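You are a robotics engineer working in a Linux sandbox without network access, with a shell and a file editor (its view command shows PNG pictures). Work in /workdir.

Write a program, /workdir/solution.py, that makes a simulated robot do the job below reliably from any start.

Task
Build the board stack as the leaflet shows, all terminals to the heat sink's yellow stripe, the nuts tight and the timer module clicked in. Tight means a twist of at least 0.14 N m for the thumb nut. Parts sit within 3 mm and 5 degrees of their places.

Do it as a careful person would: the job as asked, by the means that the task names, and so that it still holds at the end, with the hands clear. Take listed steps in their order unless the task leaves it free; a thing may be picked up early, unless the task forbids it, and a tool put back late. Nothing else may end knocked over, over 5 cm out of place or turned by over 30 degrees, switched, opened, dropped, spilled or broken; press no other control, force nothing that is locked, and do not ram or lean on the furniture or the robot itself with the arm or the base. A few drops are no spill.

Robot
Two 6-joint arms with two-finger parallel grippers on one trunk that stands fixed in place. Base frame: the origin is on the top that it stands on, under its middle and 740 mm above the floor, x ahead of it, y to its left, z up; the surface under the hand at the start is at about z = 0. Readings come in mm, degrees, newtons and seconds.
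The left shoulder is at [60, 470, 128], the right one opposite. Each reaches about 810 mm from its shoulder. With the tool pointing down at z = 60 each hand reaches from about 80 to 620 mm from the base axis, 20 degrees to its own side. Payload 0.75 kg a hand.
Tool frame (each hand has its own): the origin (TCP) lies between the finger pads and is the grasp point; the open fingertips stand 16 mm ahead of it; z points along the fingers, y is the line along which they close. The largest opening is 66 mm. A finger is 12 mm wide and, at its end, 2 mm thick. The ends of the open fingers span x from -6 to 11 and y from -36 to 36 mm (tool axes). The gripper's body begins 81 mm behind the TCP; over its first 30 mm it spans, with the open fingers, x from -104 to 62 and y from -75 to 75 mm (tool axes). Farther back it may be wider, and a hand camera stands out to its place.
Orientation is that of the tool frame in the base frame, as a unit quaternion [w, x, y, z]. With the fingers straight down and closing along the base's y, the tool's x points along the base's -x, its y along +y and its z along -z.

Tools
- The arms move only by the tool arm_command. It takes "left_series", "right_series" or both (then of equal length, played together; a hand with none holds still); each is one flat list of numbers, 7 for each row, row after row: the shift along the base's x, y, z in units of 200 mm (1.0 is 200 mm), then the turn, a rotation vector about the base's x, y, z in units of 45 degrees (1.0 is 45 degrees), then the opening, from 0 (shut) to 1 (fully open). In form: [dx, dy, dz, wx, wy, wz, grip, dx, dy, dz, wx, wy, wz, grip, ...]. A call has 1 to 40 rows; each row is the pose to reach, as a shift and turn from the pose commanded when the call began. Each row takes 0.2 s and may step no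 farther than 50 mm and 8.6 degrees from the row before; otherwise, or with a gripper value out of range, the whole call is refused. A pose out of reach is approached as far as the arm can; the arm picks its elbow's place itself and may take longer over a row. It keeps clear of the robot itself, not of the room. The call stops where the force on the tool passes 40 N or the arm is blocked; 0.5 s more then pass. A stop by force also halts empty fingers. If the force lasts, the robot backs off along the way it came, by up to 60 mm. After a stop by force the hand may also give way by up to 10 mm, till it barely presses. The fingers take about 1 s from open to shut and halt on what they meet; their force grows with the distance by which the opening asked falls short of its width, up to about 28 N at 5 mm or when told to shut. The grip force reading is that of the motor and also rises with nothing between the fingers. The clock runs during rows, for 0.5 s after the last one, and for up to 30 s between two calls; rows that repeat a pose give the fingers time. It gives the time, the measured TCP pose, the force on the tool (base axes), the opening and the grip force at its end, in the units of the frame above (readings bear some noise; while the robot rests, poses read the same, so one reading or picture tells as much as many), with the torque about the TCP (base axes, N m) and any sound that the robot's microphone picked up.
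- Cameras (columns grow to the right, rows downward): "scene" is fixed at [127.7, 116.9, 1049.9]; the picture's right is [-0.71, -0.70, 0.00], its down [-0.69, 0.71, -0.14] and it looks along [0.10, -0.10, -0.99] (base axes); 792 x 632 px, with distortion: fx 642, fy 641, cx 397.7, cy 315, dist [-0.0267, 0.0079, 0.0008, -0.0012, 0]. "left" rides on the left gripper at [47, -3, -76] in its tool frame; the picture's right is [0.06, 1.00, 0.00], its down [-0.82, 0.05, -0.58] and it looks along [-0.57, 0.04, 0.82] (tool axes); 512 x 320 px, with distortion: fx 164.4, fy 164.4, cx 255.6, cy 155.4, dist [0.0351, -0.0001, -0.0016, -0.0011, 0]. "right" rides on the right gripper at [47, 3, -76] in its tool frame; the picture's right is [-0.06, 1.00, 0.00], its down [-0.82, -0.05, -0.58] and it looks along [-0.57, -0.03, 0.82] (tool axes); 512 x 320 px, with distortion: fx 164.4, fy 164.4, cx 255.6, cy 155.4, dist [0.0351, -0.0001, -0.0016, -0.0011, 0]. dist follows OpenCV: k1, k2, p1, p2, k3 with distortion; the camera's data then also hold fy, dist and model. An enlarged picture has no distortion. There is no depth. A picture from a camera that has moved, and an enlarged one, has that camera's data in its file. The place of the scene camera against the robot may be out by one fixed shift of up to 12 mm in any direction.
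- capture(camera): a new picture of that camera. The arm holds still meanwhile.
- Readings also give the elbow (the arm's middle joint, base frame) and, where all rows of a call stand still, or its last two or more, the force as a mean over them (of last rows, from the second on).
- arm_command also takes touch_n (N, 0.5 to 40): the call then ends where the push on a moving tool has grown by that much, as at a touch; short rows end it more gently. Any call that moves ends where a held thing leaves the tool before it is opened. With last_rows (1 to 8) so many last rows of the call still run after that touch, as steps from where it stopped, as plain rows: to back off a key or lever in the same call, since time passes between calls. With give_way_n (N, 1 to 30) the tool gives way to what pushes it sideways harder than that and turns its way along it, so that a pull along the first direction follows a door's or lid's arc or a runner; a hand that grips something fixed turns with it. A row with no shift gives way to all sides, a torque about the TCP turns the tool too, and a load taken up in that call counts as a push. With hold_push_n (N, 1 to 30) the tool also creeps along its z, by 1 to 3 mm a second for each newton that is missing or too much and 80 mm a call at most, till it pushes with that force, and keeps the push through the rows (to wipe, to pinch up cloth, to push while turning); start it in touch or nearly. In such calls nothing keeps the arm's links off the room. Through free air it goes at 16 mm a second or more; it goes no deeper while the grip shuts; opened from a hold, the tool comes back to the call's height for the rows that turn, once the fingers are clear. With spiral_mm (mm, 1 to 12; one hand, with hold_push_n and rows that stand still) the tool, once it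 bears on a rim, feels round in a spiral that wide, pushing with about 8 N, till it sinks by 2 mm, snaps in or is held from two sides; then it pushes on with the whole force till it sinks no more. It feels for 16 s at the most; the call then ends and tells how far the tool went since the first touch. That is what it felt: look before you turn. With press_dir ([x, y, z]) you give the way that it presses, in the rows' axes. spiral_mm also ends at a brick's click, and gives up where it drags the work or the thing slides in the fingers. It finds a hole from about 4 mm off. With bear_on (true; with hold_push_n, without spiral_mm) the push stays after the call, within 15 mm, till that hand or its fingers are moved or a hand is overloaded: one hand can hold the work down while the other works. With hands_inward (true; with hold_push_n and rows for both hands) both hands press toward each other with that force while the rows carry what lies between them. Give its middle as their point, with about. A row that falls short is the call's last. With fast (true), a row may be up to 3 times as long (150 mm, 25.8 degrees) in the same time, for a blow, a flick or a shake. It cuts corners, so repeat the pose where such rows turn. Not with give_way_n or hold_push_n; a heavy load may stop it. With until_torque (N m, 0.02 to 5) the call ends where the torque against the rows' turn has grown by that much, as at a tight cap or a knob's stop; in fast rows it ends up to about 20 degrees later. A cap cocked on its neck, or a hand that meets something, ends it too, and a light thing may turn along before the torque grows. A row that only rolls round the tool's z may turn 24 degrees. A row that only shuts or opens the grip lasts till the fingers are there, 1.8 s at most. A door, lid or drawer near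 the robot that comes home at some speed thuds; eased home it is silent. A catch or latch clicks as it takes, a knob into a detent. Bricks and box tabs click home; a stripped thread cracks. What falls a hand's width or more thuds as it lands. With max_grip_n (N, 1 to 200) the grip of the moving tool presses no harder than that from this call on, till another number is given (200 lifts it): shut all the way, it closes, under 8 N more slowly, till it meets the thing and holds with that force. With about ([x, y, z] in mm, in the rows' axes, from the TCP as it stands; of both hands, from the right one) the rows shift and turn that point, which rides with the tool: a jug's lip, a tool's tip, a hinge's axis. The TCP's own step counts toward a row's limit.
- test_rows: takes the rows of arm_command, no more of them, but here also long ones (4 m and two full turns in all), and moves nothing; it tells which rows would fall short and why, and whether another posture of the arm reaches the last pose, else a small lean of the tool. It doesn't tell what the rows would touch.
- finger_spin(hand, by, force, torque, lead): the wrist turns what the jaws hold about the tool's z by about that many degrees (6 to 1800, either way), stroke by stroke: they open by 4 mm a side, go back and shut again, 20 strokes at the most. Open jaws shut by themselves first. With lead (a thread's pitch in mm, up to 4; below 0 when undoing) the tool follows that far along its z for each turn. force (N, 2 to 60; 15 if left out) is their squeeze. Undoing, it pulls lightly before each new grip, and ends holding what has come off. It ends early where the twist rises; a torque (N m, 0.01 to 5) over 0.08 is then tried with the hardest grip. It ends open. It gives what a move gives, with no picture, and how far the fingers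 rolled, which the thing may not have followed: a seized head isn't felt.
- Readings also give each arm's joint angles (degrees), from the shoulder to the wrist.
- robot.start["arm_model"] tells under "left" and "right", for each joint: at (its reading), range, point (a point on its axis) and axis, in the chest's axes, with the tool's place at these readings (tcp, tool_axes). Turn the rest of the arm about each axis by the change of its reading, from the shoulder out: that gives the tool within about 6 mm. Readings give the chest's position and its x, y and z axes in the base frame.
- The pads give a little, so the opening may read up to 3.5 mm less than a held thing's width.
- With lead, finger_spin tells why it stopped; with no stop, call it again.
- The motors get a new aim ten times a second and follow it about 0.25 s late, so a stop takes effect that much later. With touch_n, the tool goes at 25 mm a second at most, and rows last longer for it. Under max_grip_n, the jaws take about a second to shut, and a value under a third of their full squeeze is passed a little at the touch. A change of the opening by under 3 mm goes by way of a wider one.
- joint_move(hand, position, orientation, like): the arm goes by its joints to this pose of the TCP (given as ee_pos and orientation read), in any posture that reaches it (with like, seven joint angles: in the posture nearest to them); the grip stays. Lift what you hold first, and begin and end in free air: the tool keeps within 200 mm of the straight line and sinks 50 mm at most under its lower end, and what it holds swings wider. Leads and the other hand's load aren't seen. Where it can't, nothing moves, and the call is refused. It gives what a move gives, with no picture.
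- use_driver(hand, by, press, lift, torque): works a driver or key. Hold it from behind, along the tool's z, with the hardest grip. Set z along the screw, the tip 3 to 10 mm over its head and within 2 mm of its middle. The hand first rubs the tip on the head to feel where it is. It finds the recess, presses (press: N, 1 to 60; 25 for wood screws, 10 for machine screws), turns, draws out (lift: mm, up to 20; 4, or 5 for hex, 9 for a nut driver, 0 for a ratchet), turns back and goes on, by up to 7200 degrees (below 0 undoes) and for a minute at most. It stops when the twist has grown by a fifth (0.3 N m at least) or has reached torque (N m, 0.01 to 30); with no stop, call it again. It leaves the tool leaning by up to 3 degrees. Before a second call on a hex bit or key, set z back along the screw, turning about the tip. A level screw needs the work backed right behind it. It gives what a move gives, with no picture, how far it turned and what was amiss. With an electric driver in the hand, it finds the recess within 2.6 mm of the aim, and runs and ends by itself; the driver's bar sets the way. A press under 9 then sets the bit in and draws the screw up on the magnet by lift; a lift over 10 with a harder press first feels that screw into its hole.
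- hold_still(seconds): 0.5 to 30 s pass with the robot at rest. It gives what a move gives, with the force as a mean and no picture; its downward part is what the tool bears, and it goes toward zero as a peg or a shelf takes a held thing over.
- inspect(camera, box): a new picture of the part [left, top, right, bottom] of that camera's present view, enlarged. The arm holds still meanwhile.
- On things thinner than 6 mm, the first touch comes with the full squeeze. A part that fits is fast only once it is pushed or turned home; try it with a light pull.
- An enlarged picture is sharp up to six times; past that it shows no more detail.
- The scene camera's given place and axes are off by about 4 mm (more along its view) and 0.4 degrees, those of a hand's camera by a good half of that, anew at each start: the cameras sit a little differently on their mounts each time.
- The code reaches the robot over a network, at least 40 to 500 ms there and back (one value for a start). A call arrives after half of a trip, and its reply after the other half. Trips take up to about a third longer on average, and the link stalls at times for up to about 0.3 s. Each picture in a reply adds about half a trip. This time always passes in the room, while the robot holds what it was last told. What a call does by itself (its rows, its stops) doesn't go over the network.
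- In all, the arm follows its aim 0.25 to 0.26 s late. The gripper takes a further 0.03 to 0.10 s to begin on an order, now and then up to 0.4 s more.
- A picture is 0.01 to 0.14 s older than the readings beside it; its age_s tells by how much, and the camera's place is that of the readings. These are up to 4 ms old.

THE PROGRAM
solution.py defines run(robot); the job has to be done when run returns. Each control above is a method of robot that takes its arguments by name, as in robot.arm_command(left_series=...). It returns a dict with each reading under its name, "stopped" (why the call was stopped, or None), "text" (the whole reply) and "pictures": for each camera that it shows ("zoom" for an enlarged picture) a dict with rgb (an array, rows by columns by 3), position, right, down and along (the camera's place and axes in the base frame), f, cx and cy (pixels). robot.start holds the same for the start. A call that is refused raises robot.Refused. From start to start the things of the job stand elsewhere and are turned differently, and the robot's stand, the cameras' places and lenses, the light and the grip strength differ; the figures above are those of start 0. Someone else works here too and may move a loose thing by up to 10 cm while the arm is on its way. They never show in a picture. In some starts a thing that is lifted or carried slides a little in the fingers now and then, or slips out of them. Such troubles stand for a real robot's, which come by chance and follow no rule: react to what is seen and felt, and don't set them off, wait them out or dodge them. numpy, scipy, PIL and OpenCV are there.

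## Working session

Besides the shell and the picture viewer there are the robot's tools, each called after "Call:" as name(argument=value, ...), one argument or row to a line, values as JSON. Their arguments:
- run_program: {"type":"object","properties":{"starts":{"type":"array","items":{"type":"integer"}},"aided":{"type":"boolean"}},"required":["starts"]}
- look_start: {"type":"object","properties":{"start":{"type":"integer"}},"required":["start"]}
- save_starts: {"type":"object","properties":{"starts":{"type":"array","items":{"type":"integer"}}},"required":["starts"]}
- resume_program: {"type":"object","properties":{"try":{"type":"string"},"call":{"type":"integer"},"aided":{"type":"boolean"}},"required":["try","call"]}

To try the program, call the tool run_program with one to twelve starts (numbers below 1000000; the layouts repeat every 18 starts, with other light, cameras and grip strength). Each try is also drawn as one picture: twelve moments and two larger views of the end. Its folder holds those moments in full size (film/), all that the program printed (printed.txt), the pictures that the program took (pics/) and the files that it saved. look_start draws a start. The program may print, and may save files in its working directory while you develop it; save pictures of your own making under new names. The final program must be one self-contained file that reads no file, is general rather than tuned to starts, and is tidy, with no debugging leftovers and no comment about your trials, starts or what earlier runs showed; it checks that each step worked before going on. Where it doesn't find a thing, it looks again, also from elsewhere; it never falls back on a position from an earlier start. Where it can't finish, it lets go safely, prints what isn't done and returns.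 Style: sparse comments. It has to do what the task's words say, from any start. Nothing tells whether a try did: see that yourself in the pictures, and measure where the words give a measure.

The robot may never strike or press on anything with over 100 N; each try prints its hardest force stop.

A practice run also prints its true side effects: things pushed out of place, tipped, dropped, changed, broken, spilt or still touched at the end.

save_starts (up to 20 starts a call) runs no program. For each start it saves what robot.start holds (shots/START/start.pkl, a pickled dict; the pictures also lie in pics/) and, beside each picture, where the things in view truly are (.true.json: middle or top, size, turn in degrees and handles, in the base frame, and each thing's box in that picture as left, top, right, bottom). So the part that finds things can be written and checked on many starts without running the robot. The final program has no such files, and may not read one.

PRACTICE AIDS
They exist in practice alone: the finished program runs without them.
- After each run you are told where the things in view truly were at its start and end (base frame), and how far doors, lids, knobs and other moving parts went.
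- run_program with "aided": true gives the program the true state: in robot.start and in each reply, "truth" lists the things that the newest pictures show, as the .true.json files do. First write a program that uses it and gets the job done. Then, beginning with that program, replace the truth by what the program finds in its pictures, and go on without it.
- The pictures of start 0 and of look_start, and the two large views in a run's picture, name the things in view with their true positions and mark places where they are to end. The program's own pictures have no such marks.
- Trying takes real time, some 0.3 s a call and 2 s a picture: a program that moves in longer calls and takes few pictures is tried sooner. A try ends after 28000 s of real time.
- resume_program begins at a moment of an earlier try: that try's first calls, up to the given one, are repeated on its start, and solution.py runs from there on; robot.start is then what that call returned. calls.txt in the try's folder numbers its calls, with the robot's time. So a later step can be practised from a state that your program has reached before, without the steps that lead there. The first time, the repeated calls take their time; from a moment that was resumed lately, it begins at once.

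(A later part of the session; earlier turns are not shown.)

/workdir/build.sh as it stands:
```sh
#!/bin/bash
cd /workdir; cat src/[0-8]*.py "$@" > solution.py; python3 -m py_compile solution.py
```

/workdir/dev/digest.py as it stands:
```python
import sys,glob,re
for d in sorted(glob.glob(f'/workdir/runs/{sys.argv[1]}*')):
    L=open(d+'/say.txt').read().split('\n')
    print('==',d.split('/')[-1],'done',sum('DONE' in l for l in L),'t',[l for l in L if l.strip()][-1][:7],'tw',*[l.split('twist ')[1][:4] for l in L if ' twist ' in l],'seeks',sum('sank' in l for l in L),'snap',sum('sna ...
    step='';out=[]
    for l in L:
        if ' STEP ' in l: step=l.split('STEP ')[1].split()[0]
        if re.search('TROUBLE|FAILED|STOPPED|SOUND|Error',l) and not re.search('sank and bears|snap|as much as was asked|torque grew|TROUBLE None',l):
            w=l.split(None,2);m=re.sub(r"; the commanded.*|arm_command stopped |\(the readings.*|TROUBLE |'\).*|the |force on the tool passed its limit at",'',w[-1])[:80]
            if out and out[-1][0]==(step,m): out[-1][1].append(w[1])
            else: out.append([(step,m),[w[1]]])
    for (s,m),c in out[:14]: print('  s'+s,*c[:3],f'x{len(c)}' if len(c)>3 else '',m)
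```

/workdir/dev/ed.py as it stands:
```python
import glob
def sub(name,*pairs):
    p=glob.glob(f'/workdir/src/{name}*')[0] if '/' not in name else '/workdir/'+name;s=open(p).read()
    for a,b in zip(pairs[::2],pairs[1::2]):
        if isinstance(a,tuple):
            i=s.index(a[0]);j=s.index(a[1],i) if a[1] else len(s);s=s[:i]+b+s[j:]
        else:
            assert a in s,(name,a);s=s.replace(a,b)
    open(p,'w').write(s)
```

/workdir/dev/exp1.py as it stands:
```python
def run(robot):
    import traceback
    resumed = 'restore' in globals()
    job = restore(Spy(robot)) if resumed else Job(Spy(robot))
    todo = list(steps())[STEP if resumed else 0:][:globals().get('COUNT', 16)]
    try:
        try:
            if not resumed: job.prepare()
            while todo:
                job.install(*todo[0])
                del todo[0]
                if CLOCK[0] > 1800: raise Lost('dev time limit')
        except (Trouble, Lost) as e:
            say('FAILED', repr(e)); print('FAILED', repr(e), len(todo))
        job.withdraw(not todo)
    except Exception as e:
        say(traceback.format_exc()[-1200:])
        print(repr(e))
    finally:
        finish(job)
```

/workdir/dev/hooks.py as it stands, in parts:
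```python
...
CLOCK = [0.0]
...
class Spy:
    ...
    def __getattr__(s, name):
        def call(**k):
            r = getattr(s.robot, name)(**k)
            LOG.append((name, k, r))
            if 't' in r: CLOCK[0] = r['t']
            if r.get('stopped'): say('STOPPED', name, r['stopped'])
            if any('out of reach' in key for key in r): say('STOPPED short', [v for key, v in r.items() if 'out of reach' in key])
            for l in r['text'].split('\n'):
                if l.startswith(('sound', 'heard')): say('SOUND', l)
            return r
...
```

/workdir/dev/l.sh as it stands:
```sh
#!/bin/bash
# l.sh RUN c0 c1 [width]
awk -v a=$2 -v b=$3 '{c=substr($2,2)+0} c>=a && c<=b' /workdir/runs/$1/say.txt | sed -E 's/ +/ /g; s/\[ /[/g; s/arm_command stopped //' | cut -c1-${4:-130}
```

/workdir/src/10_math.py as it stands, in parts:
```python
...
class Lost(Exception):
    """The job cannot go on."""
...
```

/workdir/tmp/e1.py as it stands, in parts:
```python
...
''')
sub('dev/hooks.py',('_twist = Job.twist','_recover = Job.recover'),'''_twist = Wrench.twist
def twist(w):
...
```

View /workdir/tmp/a.png

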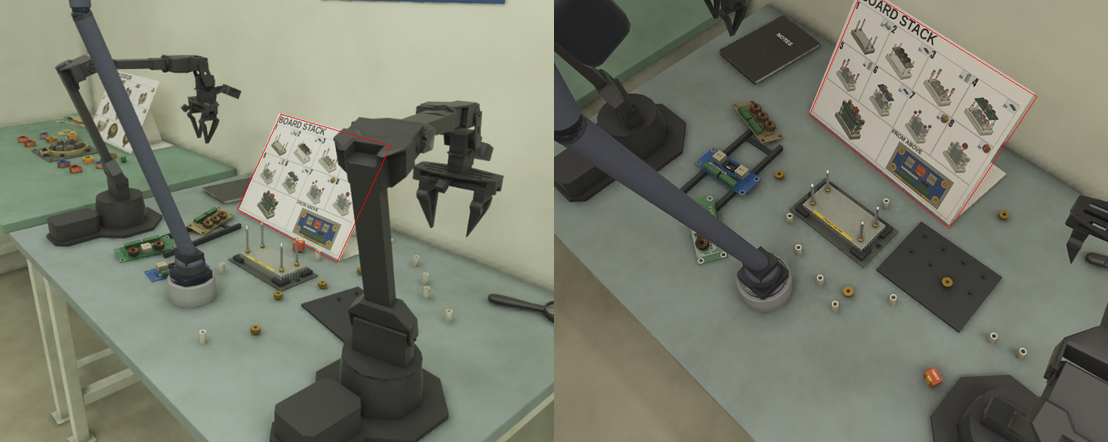

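```bash
cd /workdir && python3 - <<'E'
import sys; sys.path.insert(0,'dev')
from ed import sub
sub('dev/hooks.py','''            r = getattr(s.robot, name)(**k)
''','''            if CLOCK[0] > 1650 and not hasattr(Spy, 'late'):
                Spy.late = True
                raise Lost('dev time limit')
            r = getattr(s.robot, name)(**k)
''')
E
./build.sh dev/hooks.py dev/exp1.py && python3 -c "import solution"
```

```text
(no output)
```

Call:
run_program(
  starts=[1,3,6,7,8,9,10,11,12,14,15,16],
  aided=true,
)

```text
start 1: the program ran to its end; ended at 457 s after 297 calls; force stops 0; side effects: none; picture: runs/023_start1/film.png
truly, at the start (base frame, mm): stacking board middle [345.0, 257.0, 21.0], turned -178.0 degrees; stacking board middle [76.0, 220.0, 17.0], turned -79.0 degrees; stacking board middle [205.0, 266.0, 23.0], turned -74.0 degrees; spacer middle [385.0, 94.0, 12.0], turned 170.0 degrees; spacer middle [375.0, -271.0, 12.0], turned -124.0 degrees; spacer middle [300.0, -172.0, 18.0], turned -144.0 degrees; spacer middle [84.0, -272.0, 12.0], turned 125.0 degrees; spacer middle [386.0, -20.0, 12.0], turned -61.0 degrees; spacer middle [348.0, -115.0, 12.0], turned 159.0 degrees; spacer middle [80.0, -20.0, 12.0], turned -71.0 degrees; spacer middle [420.0, -209.0, 12.0], turned -56.0 degrees; thumb nut middle [115.0, -223.0, 7.0], turned 24.0 degrees; thumb nut middle [340.0, -41.0, 7.0], turned -38.0 degrees; thumb nut middle [399.0, -152.0, 7.0], turned 44.0 degrees; thumb nut middle [384.0, -90.0, 7.0], turned 118.0 degrees; timer module middle [141.0, 34.0, 14.0], turned -162.0 degrees
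truly, at the end (base frame, mm): stacking board middle [258.0, 41.0, 41.0], turned -90.0 degrees; stacking board middle [258.0, 42.0, 68.0], turned -90.0 degrees; stacking board middle [258.0, 41.0, 94.0], turned -90.0 degrees; spacer middle [280.0, 104.0, 46.0], turned 155.0 degrees; spacer middle [280.0, -22.0, 73.0], turned -94.0 degrees; spacer middle [236.0, 104.0, 73.0], turned 90.0 degrees; spacer middle [235.0, -22.0, 73.0], turned 110.0 degrees; spacer middle [280.0, 104.0, 73.0], turned -63.0 degrees; spacer middle [280.0, -22.0, 46.0], turned 174.0 degrees; spacer middle [236.0, 104.0, 46.0], turned -48.0 degrees; spacer middle [236.0, -22.0, 46.0], turned -25.0 degrees; thumb nut middle [115.0, -223.0, 7.0], turned 24.0 degrees; thumb nut middle [280.0, 104.0, 99.0], turned -163.0 degrees; thumb nut middle [399.0, -152.0, 7.0], turned 44.0 degrees; thumb nut middle [384.0, -90.0, 7.0], turned 118.0 degrees; timer module middle [141.0, 34.0, 14.0], turned -162.0 degrees
Refused('series must be a list of 7 to 280 entries')

start 3: the program ran to its end; ended at 536 s after 345 calls; force stops 0; side effects: none; picture: runs/023_start3/film.png
truly, at the start (base frame, mm): stacking board middle [242.0, 296.0, 21.0], turned -161.0 degrees; stacking board middle [21.0, 256.0, 18.0], turned 169.0 degrees; stacking board middle [35.0, 126.0, 9.0], turned -9.0 degrees; spacer middle [106.0, 45.0, 12.0], turned -77.0 degrees; spacer middle [272.0, -306.0, 18.0], turned -128.0 degrees; spacer middle [-75.0, -162.0, 12.0], turned -9.0 degrees; spacer middle [330.0, -408.0, 12.0], turned 95.0 degrees; spacer middle [472.0, -217.0, 12.0], turned -177.0 degrees; spacer middle [319.0, -47.0, 12.0], turned -15.0 degrees; spacer middle [419.0, -284.0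, 12.0], turned 180.0 degrees; spacer middle [371.0, -324.0, 12.0], turned -176.0 degrees; thumb nut middle [17.0, -201.0, 7.0], turned -57.0 degrees; thumb nut middle [345.0, -164.0, 7.0], turned -106.0 degrees; thumb nut middle [234.0, -153.0, 7.0], turned 92.0 degrees; thumb nut middle [131.0, -128.0, 7.0], turned -123.0 degrees; timer module middle [313.0, 16.0, 14.0], turned 121.0 degrees
truly, at the end (base frame, mm): stacking board middle [207.0, -9.0, 41.0], turned -90.0 degrees; stacking board middle [208.0, -10.0, 68.0], turned -90.0 degrees; stacking board middle [31.0, 102.0, 9.0], turned -11.0 degrees; spacer middle [186.0, -73.0, 73.0], turned -80.0 degrees; spacer middle [230.0, -73.0, 46.0], turned -143.0 degrees; spacer middle [186.0, 53.0, 46.0], turned -60.0 degrees; spacer middle [186.0, -73.0, 46.0], turned -132.0 degrees; spacer middle [229.0, 53.0, 73.0], turned 2.0 degrees; spacer middle [230.0, -73.0, 73.0], turned 165.0 degrees; spacer middle [185.0, 53.0, 73.0], turned -43.0 degrees; thumb nut middle [17.0, -201.0, 7.0], turned -57.0 degrees; thumb nut middle [345.0, -164.0, 7.0], turned -106.0 degrees; thumb nut middle [234.0, -153.0, 7.0], turned 92.0 degrees; thumb nut middle [131.0, -128.0, 7.0], turned -123.0 degrees; timer module middle [313.0, 16.0, 14.0], turned 121.0 degrees; notebook middle [468.0, 470.0, 7.0], turned -96.0 degrees
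FAILED Trouble('the blue board cannot be reached') 6

start 6: the program ran to its end; ended at 1136 s after 509 calls; force stops 0; side effects: none; picture: runs/023_start6/film.png
truly, at the start (base frame, mm): stacking board middle [404.0, 259.0, 19.0], turned -122.0 degrees; stacking board middle [239.0, 334.0, 18.0], turned 64.0 degrees; stacking board middle [314.0, 487.0, 18.0], turned 135.0 degrees; spacer middle [272.0, -15.0, 12.0], turned -68.0 degrees; spacer middle [418.0, -253.0, 18.0], turned 178.0 degrees; spacer middle [456.0, 18.0, 12.0], turned -1.0 degrees; spacer middle [309.0, -173.0, 18.0], turned 156.0 degrees; spacer middle [533.0, -134.0, 12.0], turned 151.0 degrees; spacer middle [207.0, -153.0, 12.0], turned 141.0 degrees; spacer middle [211.0, 91.0, 12.0], turned 62.0 degrees; spacer middle [180.0, -111.0, 12.0], turned 111.0 degrees; thumb nut middle [211.0, -275.0, 7.0], turned -37.0 degrees; thumb nut middle [255.0, -234.0, 7.0], turned 64.0 degrees; thumb nut middle [459.0, 55.0, 7.0], turned -155.0 degrees; thumb nut middle [463.0, -299.0, 7.0], turned -178.0 degrees; timer module middle [399.0, -292.0, 14.0], turned -105.0 degrees
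truly, at the end (base frame, mm): stacking board middle [358.0, 90.0, 41.0], turned -90.0 degrees; stacking board middle [357.0, 90.0, 68.0], turned -90.0 degrees; stacking board middle [357.0, 91.0, 94.0], turned -90.0 degrees; spacer middle [335.0, 153.0, 46.0], turned -55.0 degrees; spacer middle [379.0, 28.0, 73.0], turned 55.0 degrees; spacer middle [379.0, 153.0, 73.0], turned -2.0 degrees; spacer middle [335.0, 27.0, 46.0], turned 21.0 degrees; spacer middle [335.0, 28.0, 73.0], turned 171.0 degrees; spacer middle [335.0, 153.0, 73.0], turned -161.0 degrees; spacer middle [379.0, 28.0, 46.0], turned 93.0 degrees; thumb nut middle [211.0, -275.0, 7.0], turned -37.0 degrees; thumb nut middle [335.0, 153.0, 94.0], turned -123.0 degrees; thumb nut middle [379.0, 153.0, 94.0], turned 174.0 degrees; thumb nut middle [379.0, 27.0, 94.0], turned 132.0 degrees; timer module middle [399.0, -292.0, 14.0], turned -105.0 degrees; board rest middle [346.0, 385.0, 7.0], turned -110.0 degrees
FAILED Trouble('the fingers lost the thumb nut') 3

start 7: the program ran to its end; ended at 618 s after 347 calls; force stops 0; side effects: none; picture: runs/023_start7/film.png
truly, at the start (base frame, mm): stacking board middle [286.0, 247.0, 23.0], turned 131.0 degrees; stacking board middle [124.0, 197.0, 17.0], turned 97.0 degrees; stacking board middle [368.0, 88.0, 9.0], turned -90.0 degrees; spacer middle [367.0, -216.0, 12.0], turned -14.0 degrees; spacer middle [223.0, -198.0, 18.0], turned -151.0 degrees; spacer middle [192.0, -237.0, 18.0], turned -99.0 degrees; spacer middle [124.0, -24.0, 12.0], turned 148.0 degrees; spacer middle [362.0, -75.0, 12.0], turned -66.0 degrees; spacer middle [15.0, -273.0, 12.0], turned -108.0 degrees; spacer middle [446.0, -258.0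, 12.0], turned -46.0 degrees; spacer middle [87.0, -98.0, 12.0], turned 66.0 degrees; thumb nut middle [359.0, -131.0, 7.0], turned -52.0 degrees; thumb nut middle [250.0, -118.0, 13.0], turned -147.0 degrees; thumb nut middle [165.0, -75.0, 7.0], turned 154.0 degrees; thumb nut middle [56.0, -49.0, 7.0], turned -98.0 degrees; timer module middle [367.0, -261.0, 14.0], turned 135.0 degrees
truly, at the end (base frame, mm): stacking board middle [259.0, 40.0, 41.0], turned -90.0 degrees; stacking board middle [259.0, 41.0, 68.0], turned -90.0 degrees; stacking board middle [258.0, 40.0, 94.0], turned -90.0 degrees; spacer middle [281.0, -23.0, 73.0], turned -29.0 degrees; spacer middle [280.0, -22.0, 46.0], turned -140.0 degrees; spacer middle [237.0, -22.0, 46.0], turned -84.0 degrees; spacer middle [236.0, 103.0, 73.0], turned -44.0 degrees; spacer middle [236.0, -23.0, 73.0], turned -17.0 degrees; spacer middle [236.0, 103.0, 46.0], turned -24.0 degrees; thumb nut middle [359.0, -131.0, 7.0], turned -52.0 degrees; thumb nut middle [250.0, -118.0, 13.0], turned -147.0 degrees; thumb nut middle [165.0, -75.0, 7.0], turned 154.0 degrees; thumb nut middle [281.0, 103.0, 99.0], turned 98.0 degrees; timer module middle [367.0, -261.0, 14.0], turned 135.0 degrees; heat sink middle [259.0, 40.0, 49.0], turned -90.0 degrees; board rest middle [261.0, 280.0, 7.0], turned -99.0 degrees
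Refused('series must be a list of 7 to 280 entries')

start 8: the program ran to its end; ended at 1507 s after 760 calls; force stops 1, the hardest at 40 N; side effects: none; picture: runs/023_start8/film.png
truly, at the start (base frame, mm): stacking board middle [430.0, 252.0, 16.0], turned 30.0 degrees; stacking board middle [155.0, 310.0, 21.0], turned 109.0 degrees; stacking board middle [263.0, 260.0, 23.0], turned -92.0 degrees; spacer middle [452.0, -55.0, 12.0], turned -155.0 degrees; spacer middle [229.0, 50.0, 12.0], turned -25.0 degrees; spacer middle [249.0, -385.0, 18.0], turned -38.0 degrees; spacer middle [92.0, -107.0, 12.0], turned -175.0 degrees; spacer middle [320.0, -403.0, 18.0], turned -135.0 degrees; spacer middle [197.0, -18.0, 12.0], turned 111.0 degrees; spacer middle [213.0, -213.0, 12.0], turned -65.0 degrees; spacer middle [428.0, -23.0, 12.0], turned -158.0 degrees; thumb nut middle [184.0, -76.0, 7.0], turned 106.0 degrees; thumb nut middle [432.0, -99.0, 7.0], turned 95.0 degrees; thumb nut middle [281.0, -183.0, 7.0], turned -16.0 degrees; thumb nut middle [163.0, -372.0, 7.0], turned -6.0 degrees; timer module middle [205.0, -440.0, 14.0], turned 127.0 degrees
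truly, at the end (base frame, mm): stacking board middle [308.0, -60.0, 41.0], turned -90.0 degrees; stacking board middle [308.0, -60.0, 68.0], turned -90.0 degrees; stacking board middle [308.0, -59.0, 94.0], turned -90.0 degrees; spacer middle [330.0, -122.0, 73.0], turned -156.0 degrees; spacer middle [330.0, 3.0, 46.0], turned -24.0 degrees; spacer middle [330.0, 3.0, 73.0], turned -15.0 degrees; spacer middle [329.0, -122.0, 46.0], turned 156.0 degrees; spacer middle [286.0, -122.0, 46.0], turned -99.0 degrees; spacer middle [286.0, 3.0, 73.0], turned -158.0 degrees; spacer middle [286.0, 3.0, 46.0], turned 67.0 degrees; spacer middle [286.0, -122.0, 73.0], turned -158.0 degrees; thumb nut middle [287.0, 4.0, 99.0], turned -15.0 degrees; thumb nut middle [432.0, -99.0, 7.0], turned 95.0 degrees; thumb nut middle [331.0, 4.0, 94.0], turned 93.0 degrees; thumb nut middle [163.0, -372.0, 7.0], turned -6.0 degrees; timer module middle [205.0, -440.0, 14.0], turned 127.0 degrees
FAILED Trouble('the fingers lost the thumb nut') 4

start 9: the program ran to its end; ended at 1031 s after 549 calls; force stops 0; side effects: none; picture: runs/023_start9/film.png
truly, at the start (base frame, mm): stacking board middle [448.0, 313.0, 16.0], turned -100.0 degrees; stacking board middle [124.0, 309.0, 17.0], turned -177.0 degrees; stacking board middle [277.0, 287.0, 23.0], turned 77.0 degrees; spacer middle [385.0, 102.0, 6.0], turned -180.0 degrees; spacer middle [218.0, 17.0, 12.0], turned -160.0 degrees; spacer middle [487.0, -327.0, 12.0], turned -136.0 degrees; spacer middle [469.0, -140.0, 12.0], turned 29.0 degrees; spacer middle [175.0, -227.0, 12.0], turned 30.0 degrees; spacer middle [239.0, -34.0, 12.0], turned -100.0 degrees; spacer middle [477.0, -32.0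, 12.0], turned 90.0 degrees; spacer middle [399.0, -135.0, 12.0], turned 161.0 degrees; thumb nut middle [231.0, -388.0, 7.0], turned -118.0 degrees; thumb nut middle [497.0, -95.0, 7.0], turned -135.0 degrees; thumb nut middle [430.0, 4.0, 7.0], turned -150.0 degrees; thumb nut middle [172.0, -181.0, 7.0], turned -13.0 degrees; timer module middle [169.0, 25.0, 14.0], turned 175.0 degrees
truly, at the end (base frame, mm): stacking board middle [357.0, -10.0, 41.0], turned -90.0 degrees; stacking board middle [357.0, -11.0, 67.0], turned -90.0 degrees; stacking board middle [357.0, -10.0, 94.0], turned -90.0 degrees; spacer middle [335.0, 52.0, 46.0], turned 52.0 degrees; spacer middle [379.0, -74.0, 46.0], turned -92.0 degrees; spacer middle [379.0, -73.0, 73.0], turned 42.0 degrees; spacer middle [336.0, -73.0, 46.0], turned 30.0 degrees; spacer middle [379.0, 53.0, 73.0], turned -84.0 degrees; spacer middle [335.0, -73.0, 73.0], turned 105.0 degrees; spacer middle [335.0, 52.0, 73.0], turned 172.0 degrees; thumb nut middle [335.0, 52.0, 94.0], turned -140.0 degrees; thumb nut middle [335.0, -74.0, 94.0], turned -4.0 degrees; thumb nut middle [379.0, 52.0, 94.0], turned -139.0 degrees; thumb nut middle [379.0, -74.0, 94.0], turned 89.0 degrees; timer module middle [368.0, -10.0, 102.0], turned -90.0 degrees; board rest middle [284.0, 279.0, 7.0], turned -102.0 degrees

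start 10: the program ran to its end; ended at 550 s after 318 calls; force stops 0; side effects: none; picture: runs/023_start10/film.png
truly, at the start (base frame, mm): stacking board middle [397.0, 383.0, 19.0], turned 29.0 degrees; stacking board middle [124.0, 262.0, 17.0], turned -149.0 degrees; stacking board middle [299.0, 289.0, 23.0], turned -73.0 degrees; spacer middle [263.0, -254.0, 12.0], turned -91.0 degrees; spacer middle [263.0, -53.0, 12.0], turned -69.0 degrees; spacer middle [476.0, -313.0, 12.0], turned 74.0 degrees; spacer middle [116.0, -116.0, 12.0], turned 128.0 degrees; spacer middle [379.0, 114.0, 12.0], turned -26.0 degrees; spacer middle [386.0, 170.0, 12.0], turned 59.0 degrees; spacer middle [268.0, -393.0, 12.0], turned 149.0 degrees; spacer middle [108.0, -291.0, 12.0], turned -67.0 degrees; thumb nut middle [182.0, -129.0, 7.0], turned 86.0 degrees; thumb nut middle [453.0, -48.0, 7.0], turned -118.0 degrees; thumb nut middle [163.0, -290.0, 7.0], turned -125.0 degrees; thumb nut middle [484.0, -429.0, 7.0], turned -37.0 degrees; timer module middle [157.0, -12.0, 14.0], turned 128.0 degrees
truly, at the end (base frame, mm): stacking board middle [358.0, -9.0, 41.0], turned -89.0 degrees; stacking board middle [358.0, -9.0, 68.0], turned -90.0 degrees; stacking board middle [357.0, -10.0, 94.0], turned -90.0 degrees; spacer middle [335.0, 53.0, 73.0], turned 126.0 degrees; spacer middle [336.0, -72.0, 46.0], turned -68.0 degrees; spacer middle [335.0, 53.0, 46.0], turned -20.0 degrees; spacer middle [380.0, 54.0, 46.0], turned 40.0 degrees; spacer middle [336.0, -73.0, 73.0], turned -80.0 degrees; thumb nut middle [182.0, -129.0, 7.0], turned 86.0 degrees; thumb nut middle [453.0, -48.0, 7.0], turned -118.0 degrees; thumb nut middle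 [163.0, -290.0, 7.0], turned -125.0 degrees; thumb nut middle [379.0, 54.0, 99.0], turned -103.0 degrees; timer module middle [157.0, -12.0, 14.0], turned 128.0 degrees; heat sink middle [358.0, -10.0, 49.0], turned -89.0 degrees; leaflet middle [609.0, 3.0, 133.0], turned -91.0 degrees; peg plate middle [360.0, -260.0, 7.0], turned -90.0 degrees
Refused('series must be a list of 7 to 280 entries')

start 11: the program ran to its end; ended at 405 s after 244 calls; force stops 0; side effects: none; picture: runs/023_start11/film.png
truly, at the start (base frame, mm): stacking board middle [471.0, 370.0, 9.0], turned 165.0 degrees; stacking board middle [183.0, 230.0, 18.0], turned -22.0 degrees; stacking board middle [410.0, 183.0, 9.0], turned 17.0 degrees; spacer middle [460.0, 11.0, 12.0], turned -92.0 degrees; spacer middle [520.0, -298.0, 12.0], turned 71.0 degrees; spacer middle [487.0, -304.0, 12.0], turned -170.0 degrees; spacer middle [188.0, -217.0, 12.0], turned 152.0 degrees; spacer middle [467.0, -87.0, 12.0], turned -160.0 degrees; spacer middle [495.0, -117.0, 12.0], turned -160.0 degrees; spacer middle [163.0, -339.0, 12.0], turned -32.0 degrees; spacer middle [463.0, -231.0, 12.0], turned 133.0 degrees; thumb nut middle [261.0, -225.0, 7.0], turned 14.0 degrees; thumb nut middle [477.0, -24.0, 7.0], turned -164.0 degrees; thumb nut middle [192.0, -284.0, 7.0], turned -34.0 degrees; thumb nut middle [183.0, -149.0, 7.0], turned -90.0 degrees; timer module middle [427.0, -45.0, 14.0], turned -125.0 degrees
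truly, at the end (base frame, mm): stacking board middle [357.0, -10.0, 41.0], turned -89.0 degrees; stacking board middle [357.0, -9.0, 68.0], turned -90.0 degrees; stacking board middle [410.0, 183.0, 9.0], turned 17.0 degrees; spacer middle [380.0, -73.0, 73.0], turned -93.0 degrees; spacer middle [335.0, -73.0, 46.0], turned 91.0 degrees; spacer middle [380.0, -73.0, 46.0], turned 179.0 degrees; spacer middle [335.0, 53.0, 46.0], turned -94.0 degrees; spacer middle [380.0, 53.0, 73.0], turned 171.0 degrees; spacer middle [335.0, 54.0, 73.0], turned -144.0 degrees; spacer middle [163.0, -339.0, 12.0], turned -32.0 degrees; spacer middle [379.0, 53.0, 46.0], turned 136.0 degrees; thumb nut middle [261.0, -225.0, 7.0], turned 14.0 degrees; thumb nut middle [477.0, -24.0, 7.0], turned -164.0 degrees; thumb nut middle [192.0, -284.0, 7.0], turned -34.0 degrees; thumb nut middle [183.0, -149.0, 7.0], turned -90.0 degrees; timer module middle [427.0, -45.0, 14.0], turned -125.0 degrees
FAILED Trouble('the spacer is out of reach') 7

start 12: the program ran to its end; ended at 442 s after 301 calls; force stops 0; side effects: none; picture: runs/023_start12/film.png
truly, at the start (base frame, mm): stacking board middle [299.0, 345.0, 19.0], turned -106.0 degrees; stacking board middle [6.0, 241.0, 16.0], turned 151.0 degrees; stacking board middle [207.0, 274.0, 23.0], turned -93.0 degrees; spacer middle [382.0, -45.0, 12.0], turned -132.0 degrees; spacer middle [352.0, 137.0, 12.0], turned -53.0 degrees; spacer middle [126.0, 30.0, 12.0], turned -12.0 degrees; spacer middle [146.0, -240.0, 12.0], turned 52.0 degrees; spacer middle [387.0, 30.0, 12.0], turned -103.0 degrees; spacer middle [278.0, -201.0, 18.0], turned -143.0 degrees; spacer middle [324.0, -237.0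, 18.0], turned 3.0 degrees; spacer middle [376.0, -182.0, 12.0], turned -132.0 degrees; thumb nut middle [151.0, -171.0, 7.0], turned 40.0 degrees; thumb nut middle [12.0, -148.0, 7.0], turned 146.0 degrees; thumb nut middle [72.0, -299.0, 7.0], turned 177.0 degrees; thumb nut middle [286.0, -439.0, 7.0], turned 57.0 degrees; timer module middle [375.0, -225.0, 14.0], turned -103.0 degrees
truly, at the end (base frame, mm): stacking board middle [258.0, -11.0, 41.0], turned -89.0 degrees; stacking board middle [257.0, -11.0, 68.0], turned -90.0 degrees; stacking board middle [257.0, -11.0, 94.0], turned -90.0 degrees; spacer middle [235.0, -74.0, 73.0], turned -118.0 degrees; spacer middle [279.0, 53.0, 46.0], turned -67.0 degrees; spacer middle [235.0, 53.0, 46.0], turned 3.0 degrees; spacer middle [280.0, -73.0, 73.0], turned 37.0 degrees; spacer middle [279.0, 52.0, 73.0], turned -98.0 degrees; spacer middle [236.0, 52.0, 73.0], turned -127.0 degrees; spacer middle [236.0, -74.0, 46.0], turned 36.0 degrees; spacer middle [280.0, -73.0, 46.0], turned -116.0 degrees; thumb nut middle [280.0, 52.0, 99.0], turned 105.0 degrees; thumb nut middle [12.0, -148.0, 7.0], turned 146.0 degrees; thumb nut middle [72.0, -299.0, 7.0], turned 177.0 degrees; thumb nut middle [286.0, -439.0, 7.0], turned 57.0 degrees; timer module middle [375.0, -225.0, 14.0], turned -103.0 degrees
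Refused('series must be a list of 7 to 280 entries')

start 14: the program ran to its end; ended at 850 s after 561 calls; force stops 0; side effects: none; picture: runs/023_start14/film.png
truly, at the start (base frame, mm): stacking board middle [331.0, 346.0, 21.0], turned -30.0 degrees; stacking board middle [30.0, 287.0, 18.0], turned -32.0 degrees; stacking board middle [195.0, 320.0, 23.0], turned -94.0 degrees; spacer middle [298.0, -74.0, 18.0], turned 72.0 degrees; spacer middle [108.0, -60.0, 12.0], turned 157.0 degrees; spacer middle [80.0, 28.0, 12.0], turned 142.0 degrees; spacer middle [377.0, -85.0, 12.0], turned 146.0 degrees; spacer middle [397.0, -135.0, 12.0], turned -158.0 degrees; spacer middle [138.0, -249.0, 12.0], turned 55.0 degrees; spacer middle [253.0, -126.0, 18.0], turned 62.0 degrees; spacer middle [328.0, -111.0, 18.0], turned 48.0 degrees; thumb nut middle [260.0, 224.0, 7.0], turned -52.0 degrees; thumb nut middle [160.0, -307.0, 7.0], turned 149.0 degrees; thumb nut middle [107.0, -156.0, 7.0], turned 70.0 degrees; thumb nut middle [380.0, 1.0, 7.0], turned -21.0 degrees; timer module middle [164.0, 93.0, 14.0], turned -176.0 degrees
truly, at the end (base frame, mm): stacking board middle [259.0, 89.0, 41.0], turned -90.0 degrees; stacking board middle [259.0, 90.0, 68.0], turned -90.0 degrees; stacking board middle [258.0, 89.0, 94.0], turned -90.0 degrees; spacer middle [236.0, 26.0, 73.0], turned -127.0 degrees; spacer middle [281.0, 152.0, 73.0], turned 130.0 degrees; spacer middle [236.0, 26.0, 46.0], turned -17.0 degrees; spacer middle [237.0, 152.0, 46.0], turned 77.0 degrees; spacer middle [281.0, 26.0, 46.0], turned 76.0 degrees; thumb nut middle [281.0, 152.0, 99.0], turned 166.0 degrees; thumb nut middle [160.0, -307.0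, 7.0], turned 149.0 degrees; thumb nut middle [107.0, -156.0, 7.0], turned 70.0 degrees; thumb nut middle [380.0, 1.0, 7.0], turned -21.0 degrees; timer module middle [164.0, 93.0, 14.0], turned -176.0 degrees; heat sink middle [259.0, 89.0, 49.0], turned -90.0 degrees; board rest middle [195.0, 320.0, 7.0], turned -94.0 degrees; leaflet middle [530.0, 129.0, 133.0], turned -90.0 degrees
Refused('series must be a list of 7 to 280 entries')

start 15: the program ran to its end; ended at 553 s after 302 calls; force stops 0; side effects: none; picture: runs/023_start15/film.png
truly, at the start (base frame, mm): stacking board middle [370.0, 250.0, 23.0], turned 62.0 degrees; stacking board middle [93.0, 301.0, 17.0], turned 10.0 degrees; stacking board middle [254.0, 234.0, 19.0], turned -118.0 degrees; spacer middle [422.0, 54.0, 12.0], turned 111.0 degrees; spacer middle [337.0, -90.0, 12.0], turned -135.0 degrees; spacer middle [425.0, -309.0, 12.0], turned 23.0 degrees; spacer middle [218.0, 42.0, 12.0], turned -169.0 degrees; spacer middle [436.0, -139.0, 12.0], turned -149.0 degrees; spacer middle [395.0, 119.0, 12.0], turned 21.0 degrees; spacer middle [428.0, -341.0, 12.0], turned -26.0 degrees; spacer middle [228.0, -56.0, 12.0], turned 149.0 degrees; thumb nut middle [476.0, -302.0, 7.0], turned 151.0 degrees; thumb nut middle [215.0, 93.0, 7.0], turned 161.0 degrees; thumb nut middle [438.0, -184.0, 7.0], turned 169.0 degrees; thumb nut middle [530.0, -183.0, 7.0], turned 41.0 degrees; timer module middle [402.0, -37.0, 14.0], turned 76.0 degrees
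truly, at the end (base frame, mm): stacking board middle [307.0, 40.0, 41.0], turned -90.0 degrees; stacking board middle [307.0, 40.0, 68.0], turned -90.0 degrees; stacking board middle [307.0, 39.0, 94.0], turned -90.0 degrees; spacer middle [329.0, 103.0, 73.0], turned 111.0 degrees; spacer middle [286.0, -23.0, 73.0], turned -119.0 degrees; spacer middle [286.0, -24.0, 46.0], turned 53.0 degrees; spacer middle [329.0, 103.0, 46.0], turned -155.0 degrees; spacer middle [330.0, -23.0, 73.0], turned -135.0 degrees; spacer middle [285.0, 103.0, 46.0], turned 22.0 degrees; spacer middle [330.0, -23.0, 46.0], turned -71.0 degrees; spacer middle [285.0, 103.0, 73.0], turned 169.0 degrees; thumb nut middle [476.0, -302.0, 7.0], turned 151.0 degrees; thumb nut middle [330.0, 103.0, 99.0], turned 112.0 degrees; thumb nut middle [438.0, -184.0, 7.0], turned 169.0 degrees; thumb nut middle [530.0, -183.0, 7.0], turned 41.0 degrees; timer module middle [402.0, -37.0, 14.0], turned 76.0 degrees
Refused('series must be a list of 7 to 280 entries')

start 16: the program ran to its end; ended at 892 s after 468 calls; force stops 0; side effects: none; picture: runs/023_start16/film.png
truly, at the start (base frame, mm): stacking board middle [430.0, 363.0, 9.0], turned -53.0 degrees; stacking board middle [266.0, 388.0, 17.0], turned -28.0 degrees; stacking board middle [84.0, 235.0, 9.0], turned 73.0 degrees; spacer middle [107.0, -33.0, 12.0], turned -49.0 degrees; spacer middle [373.0, 56.0, 12.0], turned -12.0 degrees; spacer middle [374.0, -190.0, 12.0], turned -69.0 degrees; spacer middle [35.0, -102.0, 12.0], turned -24.0 degrees; spacer middle [254.0, 186.0, 12.0], turned -121.0 degrees; spacer middle [160.0, 48.0, 12.0], turned -105.0 degrees; spacer middle [332.0, -336.0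, 12.0], turned -3.0 degrees; spacer middle [63.0, -195.0, 12.0], turned -24.0 degrees; thumb nut middle [223.0, -72.0, 7.0], turned -11.0 degrees; thumb nut middle [311.0, -302.0, 13.0], turned 108.0 degrees; thumb nut middle [285.0, -146.0, 13.0], turned -34.0 degrees; thumb nut middle [149.0, 1.0, 7.0], turned -4.0 degrees; timer module middle [144.0, -114.0, 14.0], turned -62.0 degrees
truly, at the end (base frame, mm): stacking board middle [259.0, 40.0, 41.0], turned -90.0 degrees; stacking board middle [258.0, 40.0, 68.0], turned -90.0 degrees; stacking board middle [259.0, 39.0, 94.0], turned -90.0 degrees; spacer middle [237.0, 103.0, 73.0], turned -8.0 degrees; spacer middle [281.0, 103.0, 73.0], turned -7.0 degrees; spacer middle [280.0, -23.0, 46.0], turned -53.0 degrees; spacer middle [237.0, -24.0, 73.0], turned -50.0 degrees; spacer middle [280.0, 103.0, 46.0], turned -116.0 degrees; spacer middle [237.0, 103.0, 46.0], turned -90.0 degrees; spacer middle [236.0, -24.0, 46.0], turned 44.0 degrees; thumb nut middle [223.0, -72.0, 7.0], turned -11.0 degrees; thumb nut middle [311.0, -302.0, 13.0], turned 108.0 degrees; thumb nut middle [285.0, -146.0, 13.0], turned -34.0 degrees; thumb nut middle [281.0, 103.0, 99.0], turned 101.0 degrees; timer module middle [144.0, -114.0, 14.0], turned -62.0 degrees; heat sink middle [259.0, 40.0, 49.0], turned -90.0 degrees
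Refused('series must be a list of 7 to 280 entries')
```

```bash
cd /workdir; python3 dev/digest.py 023; tail -32 runs/023_start1/say.txt | grep -E "^ *[0-9]" | sed -E 's/ +/ /g' | cut -c1-150
```

```text
== 023_start1 done 11 t Refused tw seeks 5 snap 0
  s11 c296  STOPPED short ['row 5 (row 5: joint 6 at its end (1 is at shoulder); short by 2.
== 023_start10 done 11 t Refused tw seeks 5 snap 0
  s11 c313  STOPPED short ['row 5 (row 5: joint 6 at its end (1 is at shoulder); short by 2.
== 023_start11 done 9 t  404.5  tw seeks 2 snap 0
  s8 c201  Mistake('spacer was not where it was expected
  s9 c224 c227 c229 x4 Mistake('spacer was not where it was expected
  s9 c233  Trouble('spacer is out of reach
  s9 c237  Mistake('spacer was not where it was expected
  s9 c237 c239  Trouble('spacer is out of reach
  s9 c241  FAILED Trouble('spacer is out of reach
== 023_start12 done 11 t Refused tw seeks 3 snap 0
  s11 c276  Mistake('thumb nut was not where it was expected
  s11 c300  STOPPED short ['row 5 (row 5: joint 6 at its end (1 is at shoulder); short by 3.
== 023_start14 done 11 t Refused tw seeks 1 snap 0
  s1 c51  Mistake('spacer was not where it was expected
  s2 c75 c80 c85  Mistake('spacer was not where it was expected
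  s8 c227  STOPPED short ['row 3 (row 3: joint 5 at its end (1 is at shoulder); short by 6.
  s8 c229  STOPPED short ['row 2 (row 2: joint 5 at its end (1 is at shoulder); short by 5.
  s8 c265  STOPPED short ['row 5 (row 5: joint 5 at its end (1 is at shoulder); short by 12
  s8 c310  STOPPED short ['row 4 (row 4: joint 5 at its end (1 is at shoulder); short by 15
  s8 c312  STOPPED short ['row 1 (row 1: joint 5 at its end (1 is at shoulder); short by 13
  s8 c314  STOPPED short ['row 1 (row 1: joint 5 at its end (1 is at shoulder); short by 8.
  s8 c316  STOPPED short ['row 1 (row 1: joint 5 at its end (1 is at shoulder); short by 10
  s8 c318  STOPPED short ['row 1 (row 1: joint 5 at its end (1 is at shoulder); short by 5.
  s8 c320  STOPPED short ['row 1 (row 1: joint 5 at its end (1 is at shoulder); short by 14
  s8 c322  STOPPED short ['row 1 (row 1: joint 5 at its end (1 is at shoulder); short by 9.
  s8 c324  STOPPED short ['row 1 (row 1: joint 5 at its end (1 is at shoulder); short by 10
  s8 c326  STOPPED short ['row 1 (row 1: joint 5 at its end (1 is at shoulder); short by 9.
== 023_start15 done 11 t Refused tw seeks 6 snap 0
  s2 c73  Mistake('spacer was not where it was expected
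  s8 c197  Mistake('spacer was not where it was expected
  s11 c266  Trouble('fingers did not get round thumb nut
  s11 c296  STOPPED short ['row 5 (row 5: joint 6 at its end (1 is at shoulder); short by 2.
== 023_start16 done 11 t Refused tw seeks 4 snap 0
  s6 c152 c157  Mistake('spacer was not where it was expected
  s8 c206 c227  Mistake('spacer was not where it was expected
  s9 c303  STOPPED short ['row 4 (row 4: joint 5 at its end (1 is at shoulder); short by 6.
  s9 c305  STOPPED short ['row 1 (row 1: joint 5 at its end (1 is at shoulder); short by 15
  s9 c307  STOPPED short ['row 2 (row 2: joint 5 at its end (1 is at shoulder); short by 6.
  s9 c310  STOPPED short ['row 8 (row 8: joint 5 at its end (1 is at shoulder); short by 29
  s9 c312  STOPPED short ['row 1 (row 1: joint 5 at its end (1 is at shoulder); short by 12
  s9 c314  STOPPED short ['row 1 (row 1: joint 5 at its end (1 is at shoulder); short by 6.
  s9 c316 c318  STOPPED short ['row 1 (row 1: joint 5 at its end (1 is at shoulder); short by 10
  s9 c320  STOPPED short ['row 1 (row 1: joint 5 at its end (1 is at shoulder); short by 9.
  s9 c333  Mistake('spacer was not where it was expected
  s9 c369  STOPPED short ['row 11 (row 11: joint 5 at its end (1 is at shoulder); short by 
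  s9 c382  STOPPED short ['row 8 (row 8: joint 5 at its end (1 is at shoulder); short by 49
  s9 c384  STOPPED short ['row 1 (row 1: joint 5 at its end (1 is at shoulder); short by 11
== 023_start3 done 10 t  536.4  tw seeks 0 snap 0
  s1 c56  Mistake('spacer was not where it was expected
  s5 c155  STOPPED in row 8 (left hand): held thing left tool
  s5 c157  Slip('green board slipped out of fingers
  s7 c244 c246  Mistake('spacer was not where it was expected
  s10 c322 c326 c330 x5 Trouble('blue board cannot be reached
  s10 c342  FAILED Trouble('blue board cannot be reached
== 023_start6 done 13 t 1136.2  tw 0.23 0.26 seeks 4 snap 0
  s6 c150 c155  Mistake('spacer was not where it was expected
  s9 c224  Mistake('spacer was not where it was expected
  s13 c461 c469 c477 x5 Trouble('fingers lost thumb nut
  s13 c506  FAILED Trouble('fingers lost thumb nut
== 023_start7 done 11 t Refused tw seeks 12 snap 0
  s3 c104  Mistake('spacer was not where it was expected
  s11 c342  STOPPED short ['row 5 (row 5: joint 6 at its end (1 is at shoulder); short by 2.
== 023_start8 done 12 t 1506.5  tw 0.26 seeks 4 snap 0
  s2 c82  Mistake('spacer was not where it was expected
  s7 c189  Mistake('spacer was not where it was expected
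  s12 c374  STOPPED short ['row 2 (row 2: joint 6 at its end (1 is at shoulder); short by 1.
  s12 c375 c376 c377 x5 STOPPED short ['row 2 (row 2: joint 6 at its end (1 is at shoulder); short by 2.
  s12 c385  STOPPED short ['row 3 (row 3: joint 6 at its end (1 is at shoulder); short by 2.
  s12 c386  STOPPED short ['row 1 (row 1: joint 6 at its end (1 is at shoulder); short by 2.
  s12 c387  STOPPED short ['row 3 (row 3: joint 6 at its end (1 is at shoulder); short by 1.
  s12 c388  STOPPED short ['row 1 (row 1: joint 6 at its end (1 is at shoulder); short by 2.
  s12 c389  STOPPED short ['row 3 (row 3: joint 6 at its end (1 is at shoulder); short by 3.
  s12 c390  STOPPED short ['row 1 (row 1: joint 6 at its end (1 is at shoulder); short by 2.
  s12 c391  STOPPED short ['row 3 (row 3: joint 6 at its end (1 is at shoulder); short by 2.
  s12 c392  STOPPED short ['row 1 (row 1: joint 6 at its end (1 is at shoulder); short by 3.
  s12 c393  STOPPED short ['row 3 (row 3: joint 6 at its end (1 is at shoulder); short by 2.
  s12 c394  STOPPED short ['row 1 (row 1: joint 6 at its end (1 is at shoulder); short by 3.
== 023_start9 done 16 t 1031.4  tw 0.14 0.18 0.19 0.18 0.18 seeks 1 snap 1
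 442.9 c290 confirmed [ 0.22 0.6 5.95 -0.47 -0.1 0. ] 0.99/103
 448.2 c291 move left [275. 99. 138.] [-0.5 0.76 -0.88 -0.18 0.01 0.19]
 448.2 c292 confirmed [-0.59 0.47 5.98 -0.62 -0.52 0. ] 0.98/95 0.98/85
 450.9 c293 settle [-0.2 1.5 -0. 0.1 0.2 -0.1] elbow 78
 452.3 c294 glide [-0.3 1.5 1.4 0. -0.5 -0.1] F [0.3, -0.6, 2.3] gap 33.40
 454.7 c295 settle [-0.3 0.9 -1.1 0.2 -0. 0.1] elbow 81
 456.5 c296 STOPPED short ['row 5 (row 5: joint 6 at its end (1 is at the shoulder); short by 2.0 mm and 19.0 degrees)']
 456.5 c296 sweep 40 [ 1.3 1.1 -0.4] -25 Tz 0.01 gap 25.40 TRUTH thumb nut [280.0, 104.0, 99.0] yaw -163.0 tilt 0
 456.5 c296 2, 3]) / PITCH)
```

```bash
cd /workdir && dev/l.sh 023_start6 452 470 130; echo; dev/l.sh 023_start9 270 345 150 | grep -E "sweep|twist|STOPPED|confirmed" | sed 's/STOPPED.*torque grew.*/TQ/; s/TRUTH thumb nut//' | head -50
```

```text
 954.3 c452 settle [-0.2 0.2 -6.6 0.6 0.3 0.2] elbow 32
 955.8 c453 glide [-0.6 -0.7 -2. -0. 0.2 -0.1] F [7.5, -10.8, 3.8] gap 33.20
 958.5 c454 settle [0. 0.3 1.5 0. -0.2 0.1] elbow 36
 969.2 c455 sweep 40 [3.5 -1.2 1.8] 43 Tz 0.00 gap 18.90 TRUTH thumb nut [380.0, 27.0, 98.0] yaw -148.0 tilt 0
 980.1 c456 sweep 40 [2.2 -1.5 -0.6] 44 Tz 0.04 gap 18.90 TRUTH thumb nut [380.0, 26.0, 98.0] yaw -29.0 tilt 0
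 990.8 c457 sweep 40 [2.7 -1.8 1.4] 43 Tz 0.05 gap 19.00 TRUTH thumb nut [380.0, 26.0, 97.0] yaw 62.0 tilt 0
1001.3 c458 sweep 40 [3.2 -1.7 0.5] 44 Tz 0.01 gap 19.00 TRUTH thumb nut [380.0, 26.0, 96.0] yaw 151.0 tilt 0
1011.2 c459 sweep 40 [3. -1.8 0.7] 43 Tz 0.05 gap 19.00 TRUTH thumb nut [380.0, 26.0, 96.0] yaw -89.0 tilt 0
1022.0 c460 sweep 40 [3.5 -1.6 -0.8] 44 Tz 0.01 gap 19.00 TRUTH thumb nut [379.0, 26.0, 95.0] yaw 1.0 tilt 0
1024.6 c461 TROUBLE Trouble('the fingers lost the thumb nut') 
1025.9 c462 grip 24.80 -> 24.90 0.10
1027.4 c463 glide [-0.6 0.4 0.3 0. -0.1 0.2] F [-6.4, 8.7, -3.2] gap 24.90
1030.4 c464 move left [377. 7. 138.] [-0.99 -0.6 -4.51 0.15 0.4 0.23]
1030.4 c465 confirmed [-0.49 0.13 1.83 -0. -0.3 -0. ] 0.99/103 0.98/86
1033.8 c466 settle [-0.1 0.8 -2.9 0.3 0.2 0.1] elbow 32
1035.5 c467 glide [0. -0.9 -2.8 -0.1 0.3 -0.1] F [7.1, -10.0, 3.4] gap 33.90
1038.2 c468 settle [-0.4 -0.6 -2.4 -0.3 -0. 0. ] elbow 37
1048.7 c469 TROUBLE Trouble('the fingers lost the thumb nut') 
1050.0 c470 grip 29.10 -> 29.20 0.00

 382.9 c275 confirmed [-0.24 0.05 5.66 -0.03 -0.05 0. ] 0.98/102
 385.4 c277 confirmed [-0.11 0.79 6.14 0.23 -0.51 -0. ] 1.00/102 1.00/93
 402.3 c281 sweep 40 [3.3 -0.6 -0.1] 44 Tz -0.02 gap 19.40  [381.0, 52.0, 98.0] yaw 62.0 tilt 0
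 412.5 c282 sweep 40 [2.5 -0.7 -0.2] 44 Tz 0.03 gap 19.20  [381.0, 52.0, 98.0] yaw 151.0 tilt 0
 422.7 c283 sweep 40 [3.3 -0.8 -2.6] 44 Tz 0.04 gap 19.20  [381.0, 52.0, 97.0] yaw -88.0 tilt 0
 432.1 c284 sweep 40 [3.6 -0.7 -1.9] 44 Tz 0.05 gap 19.20  [381.0, 52.0, 96.0] yaw 61.0 tilt 0
 442.0 c285 sweep 40 [4.3 -0.6 -3.7] 44 Tz 0.02 gap 19.10  [381.0, 52.0, 96.0] yaw -150.0 tilt 0
 456.0 c288 sweep 40 [4.4 -0.4 0.8] 44 Tz 0.05 gap 19.10  [381.0, 52.0, 95.0] yaw -38.0 tilt 0
 458.2 c289 sweep 7 [2.9 0.8 3.8] -45 Tz -0.04 gap 18.80  [380.0, 53.0, 95.0] yaw -28.0 tilt 0
 460.0 c290 sweep 6 [2.4 -0.7 3.6] 44 Tz 0.06 gap 18.80  [381.0, 52.0, 95.0] yaw -118.0 tilt 0
 467.9 c294 sweep 7 [2.6 0.8 3.9] -44 Tz -0.01 gap 18.60  [380.0, 52.0, 95.0] yaw -110.0 tilt 0
 469.7 c295 sweep 6 [2.1 -0.7 3.4] 44 Tz 0.04 gap 18.60  [381.0, 52.0, 95.0] yaw 161.0 tilt 0
 477.8 c299 sweep 7 [3.2 0.7 4.6] -44 Tz -0.02 gap 18.90  [380.0, 52.0, 95.0] yaw 166.0 tilt 0
 479.6 c300 sweep 6 [3.1 -0.6 3.9] 44 Tz 0.00 gap 18.50  [381.0, 52.0, 95.0] yaw 92.0 tilt 0
 485.2 c303 sweep 7 [3.3 0.6 5.1] -44 Tz -0.06 gap 18.70  [380.0, 52.0, 95.0] yaw 89.0 tilt 0
 487.0 c304 sweep 6 [4.1 -0.6 3.6] 44 Tz 0.06 gap 18.70  [381.0, 52.0, 94.0] yaw 2.0 tilt 0
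 492.6 c307 sweep 7 [3.5 0.8 4.7] -44 Tz -0.02 gap 18.70  [380.0, 52.0, 94.0] yaw -1.0 tilt 0
 494.4 c308 sweep 6 [4.6 -0.8 3.2] 44 Tz 0.08 gap 18.70  [381.0, 52.0, 94.0] yaw -87.0 tilt 0
 500.1 c311 sweep 7 [3.6 0.8 4.7] -44 Tz -0.02 gap 18.40  [380.0, 52.0, 94.0] yaw -90.0 tilt 0
 502.6 c312 TQ
 502.6 c312 sweep 6 [6.1 -0.6 3.4] 43 Tz -0.05 gap 18.30  [381.0, 52.0, 94.0] yaw -118.0 tilt 0
 510.6 c316 sweep 7 [2.6 0.3 2.7] -35 Tz -0.05 gap 18.70  [380.0, 53.0, 94.0] yaw -114.0 tilt 0
 519.9 c326 sweep 4 [4.6 -0.3 2. ] 31 Tz 0.06 gap 18.80  [381.0, 52.0, 94.0] yaw -136.0 tilt 0
 519.9 c326 twist 0.14 [-0.02, 0.0, 0.0, -0.05, 0.09, 0.14, 0.08, 0.04, 0.08, 0.13, 0.16, 0.17, 0.15, 0.06] 21.90 18.70
 522.6 c327 sweep 7 [3.4 0.4 1.6] -44 Tz -0.09 gap 18.90  [380.0, 52.0, 94.0] yaw -136.0 tilt 0
 523.8 c328 TQ
 523.8 c328 sweep 6 [3.2 0.2 1.3] -27 Tz -0.17 gap 19.00  [380.0, 53.0, 94.0] yaw -138.0 tilt 0
 526.0 c329 sweep 7 [3.4 0.6 2.7] -36 Tz -0.11 gap 18.60  [380.0, 53.0, 94.0] yaw -138.0 tilt 0
 534.7 c339 sweep 4 [3.9 -0.5 0.9] 30 Tz 0.08 gap 18.70  [381.0, 52.0, 94.0] yaw -140.0 tilt 0
 534.7 c339 twist 0.18 [-0.11, 0.1, 0.1, 0.17, 0.2, 0.21, 0.17, 0.07, 0.09, 0.11, 0.08] 22.00 18.60
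 536.9 c342 confirmed [0.81 0.52 1.15 0.86 -0.32 0. ] 0.95/99 0.96/99
```

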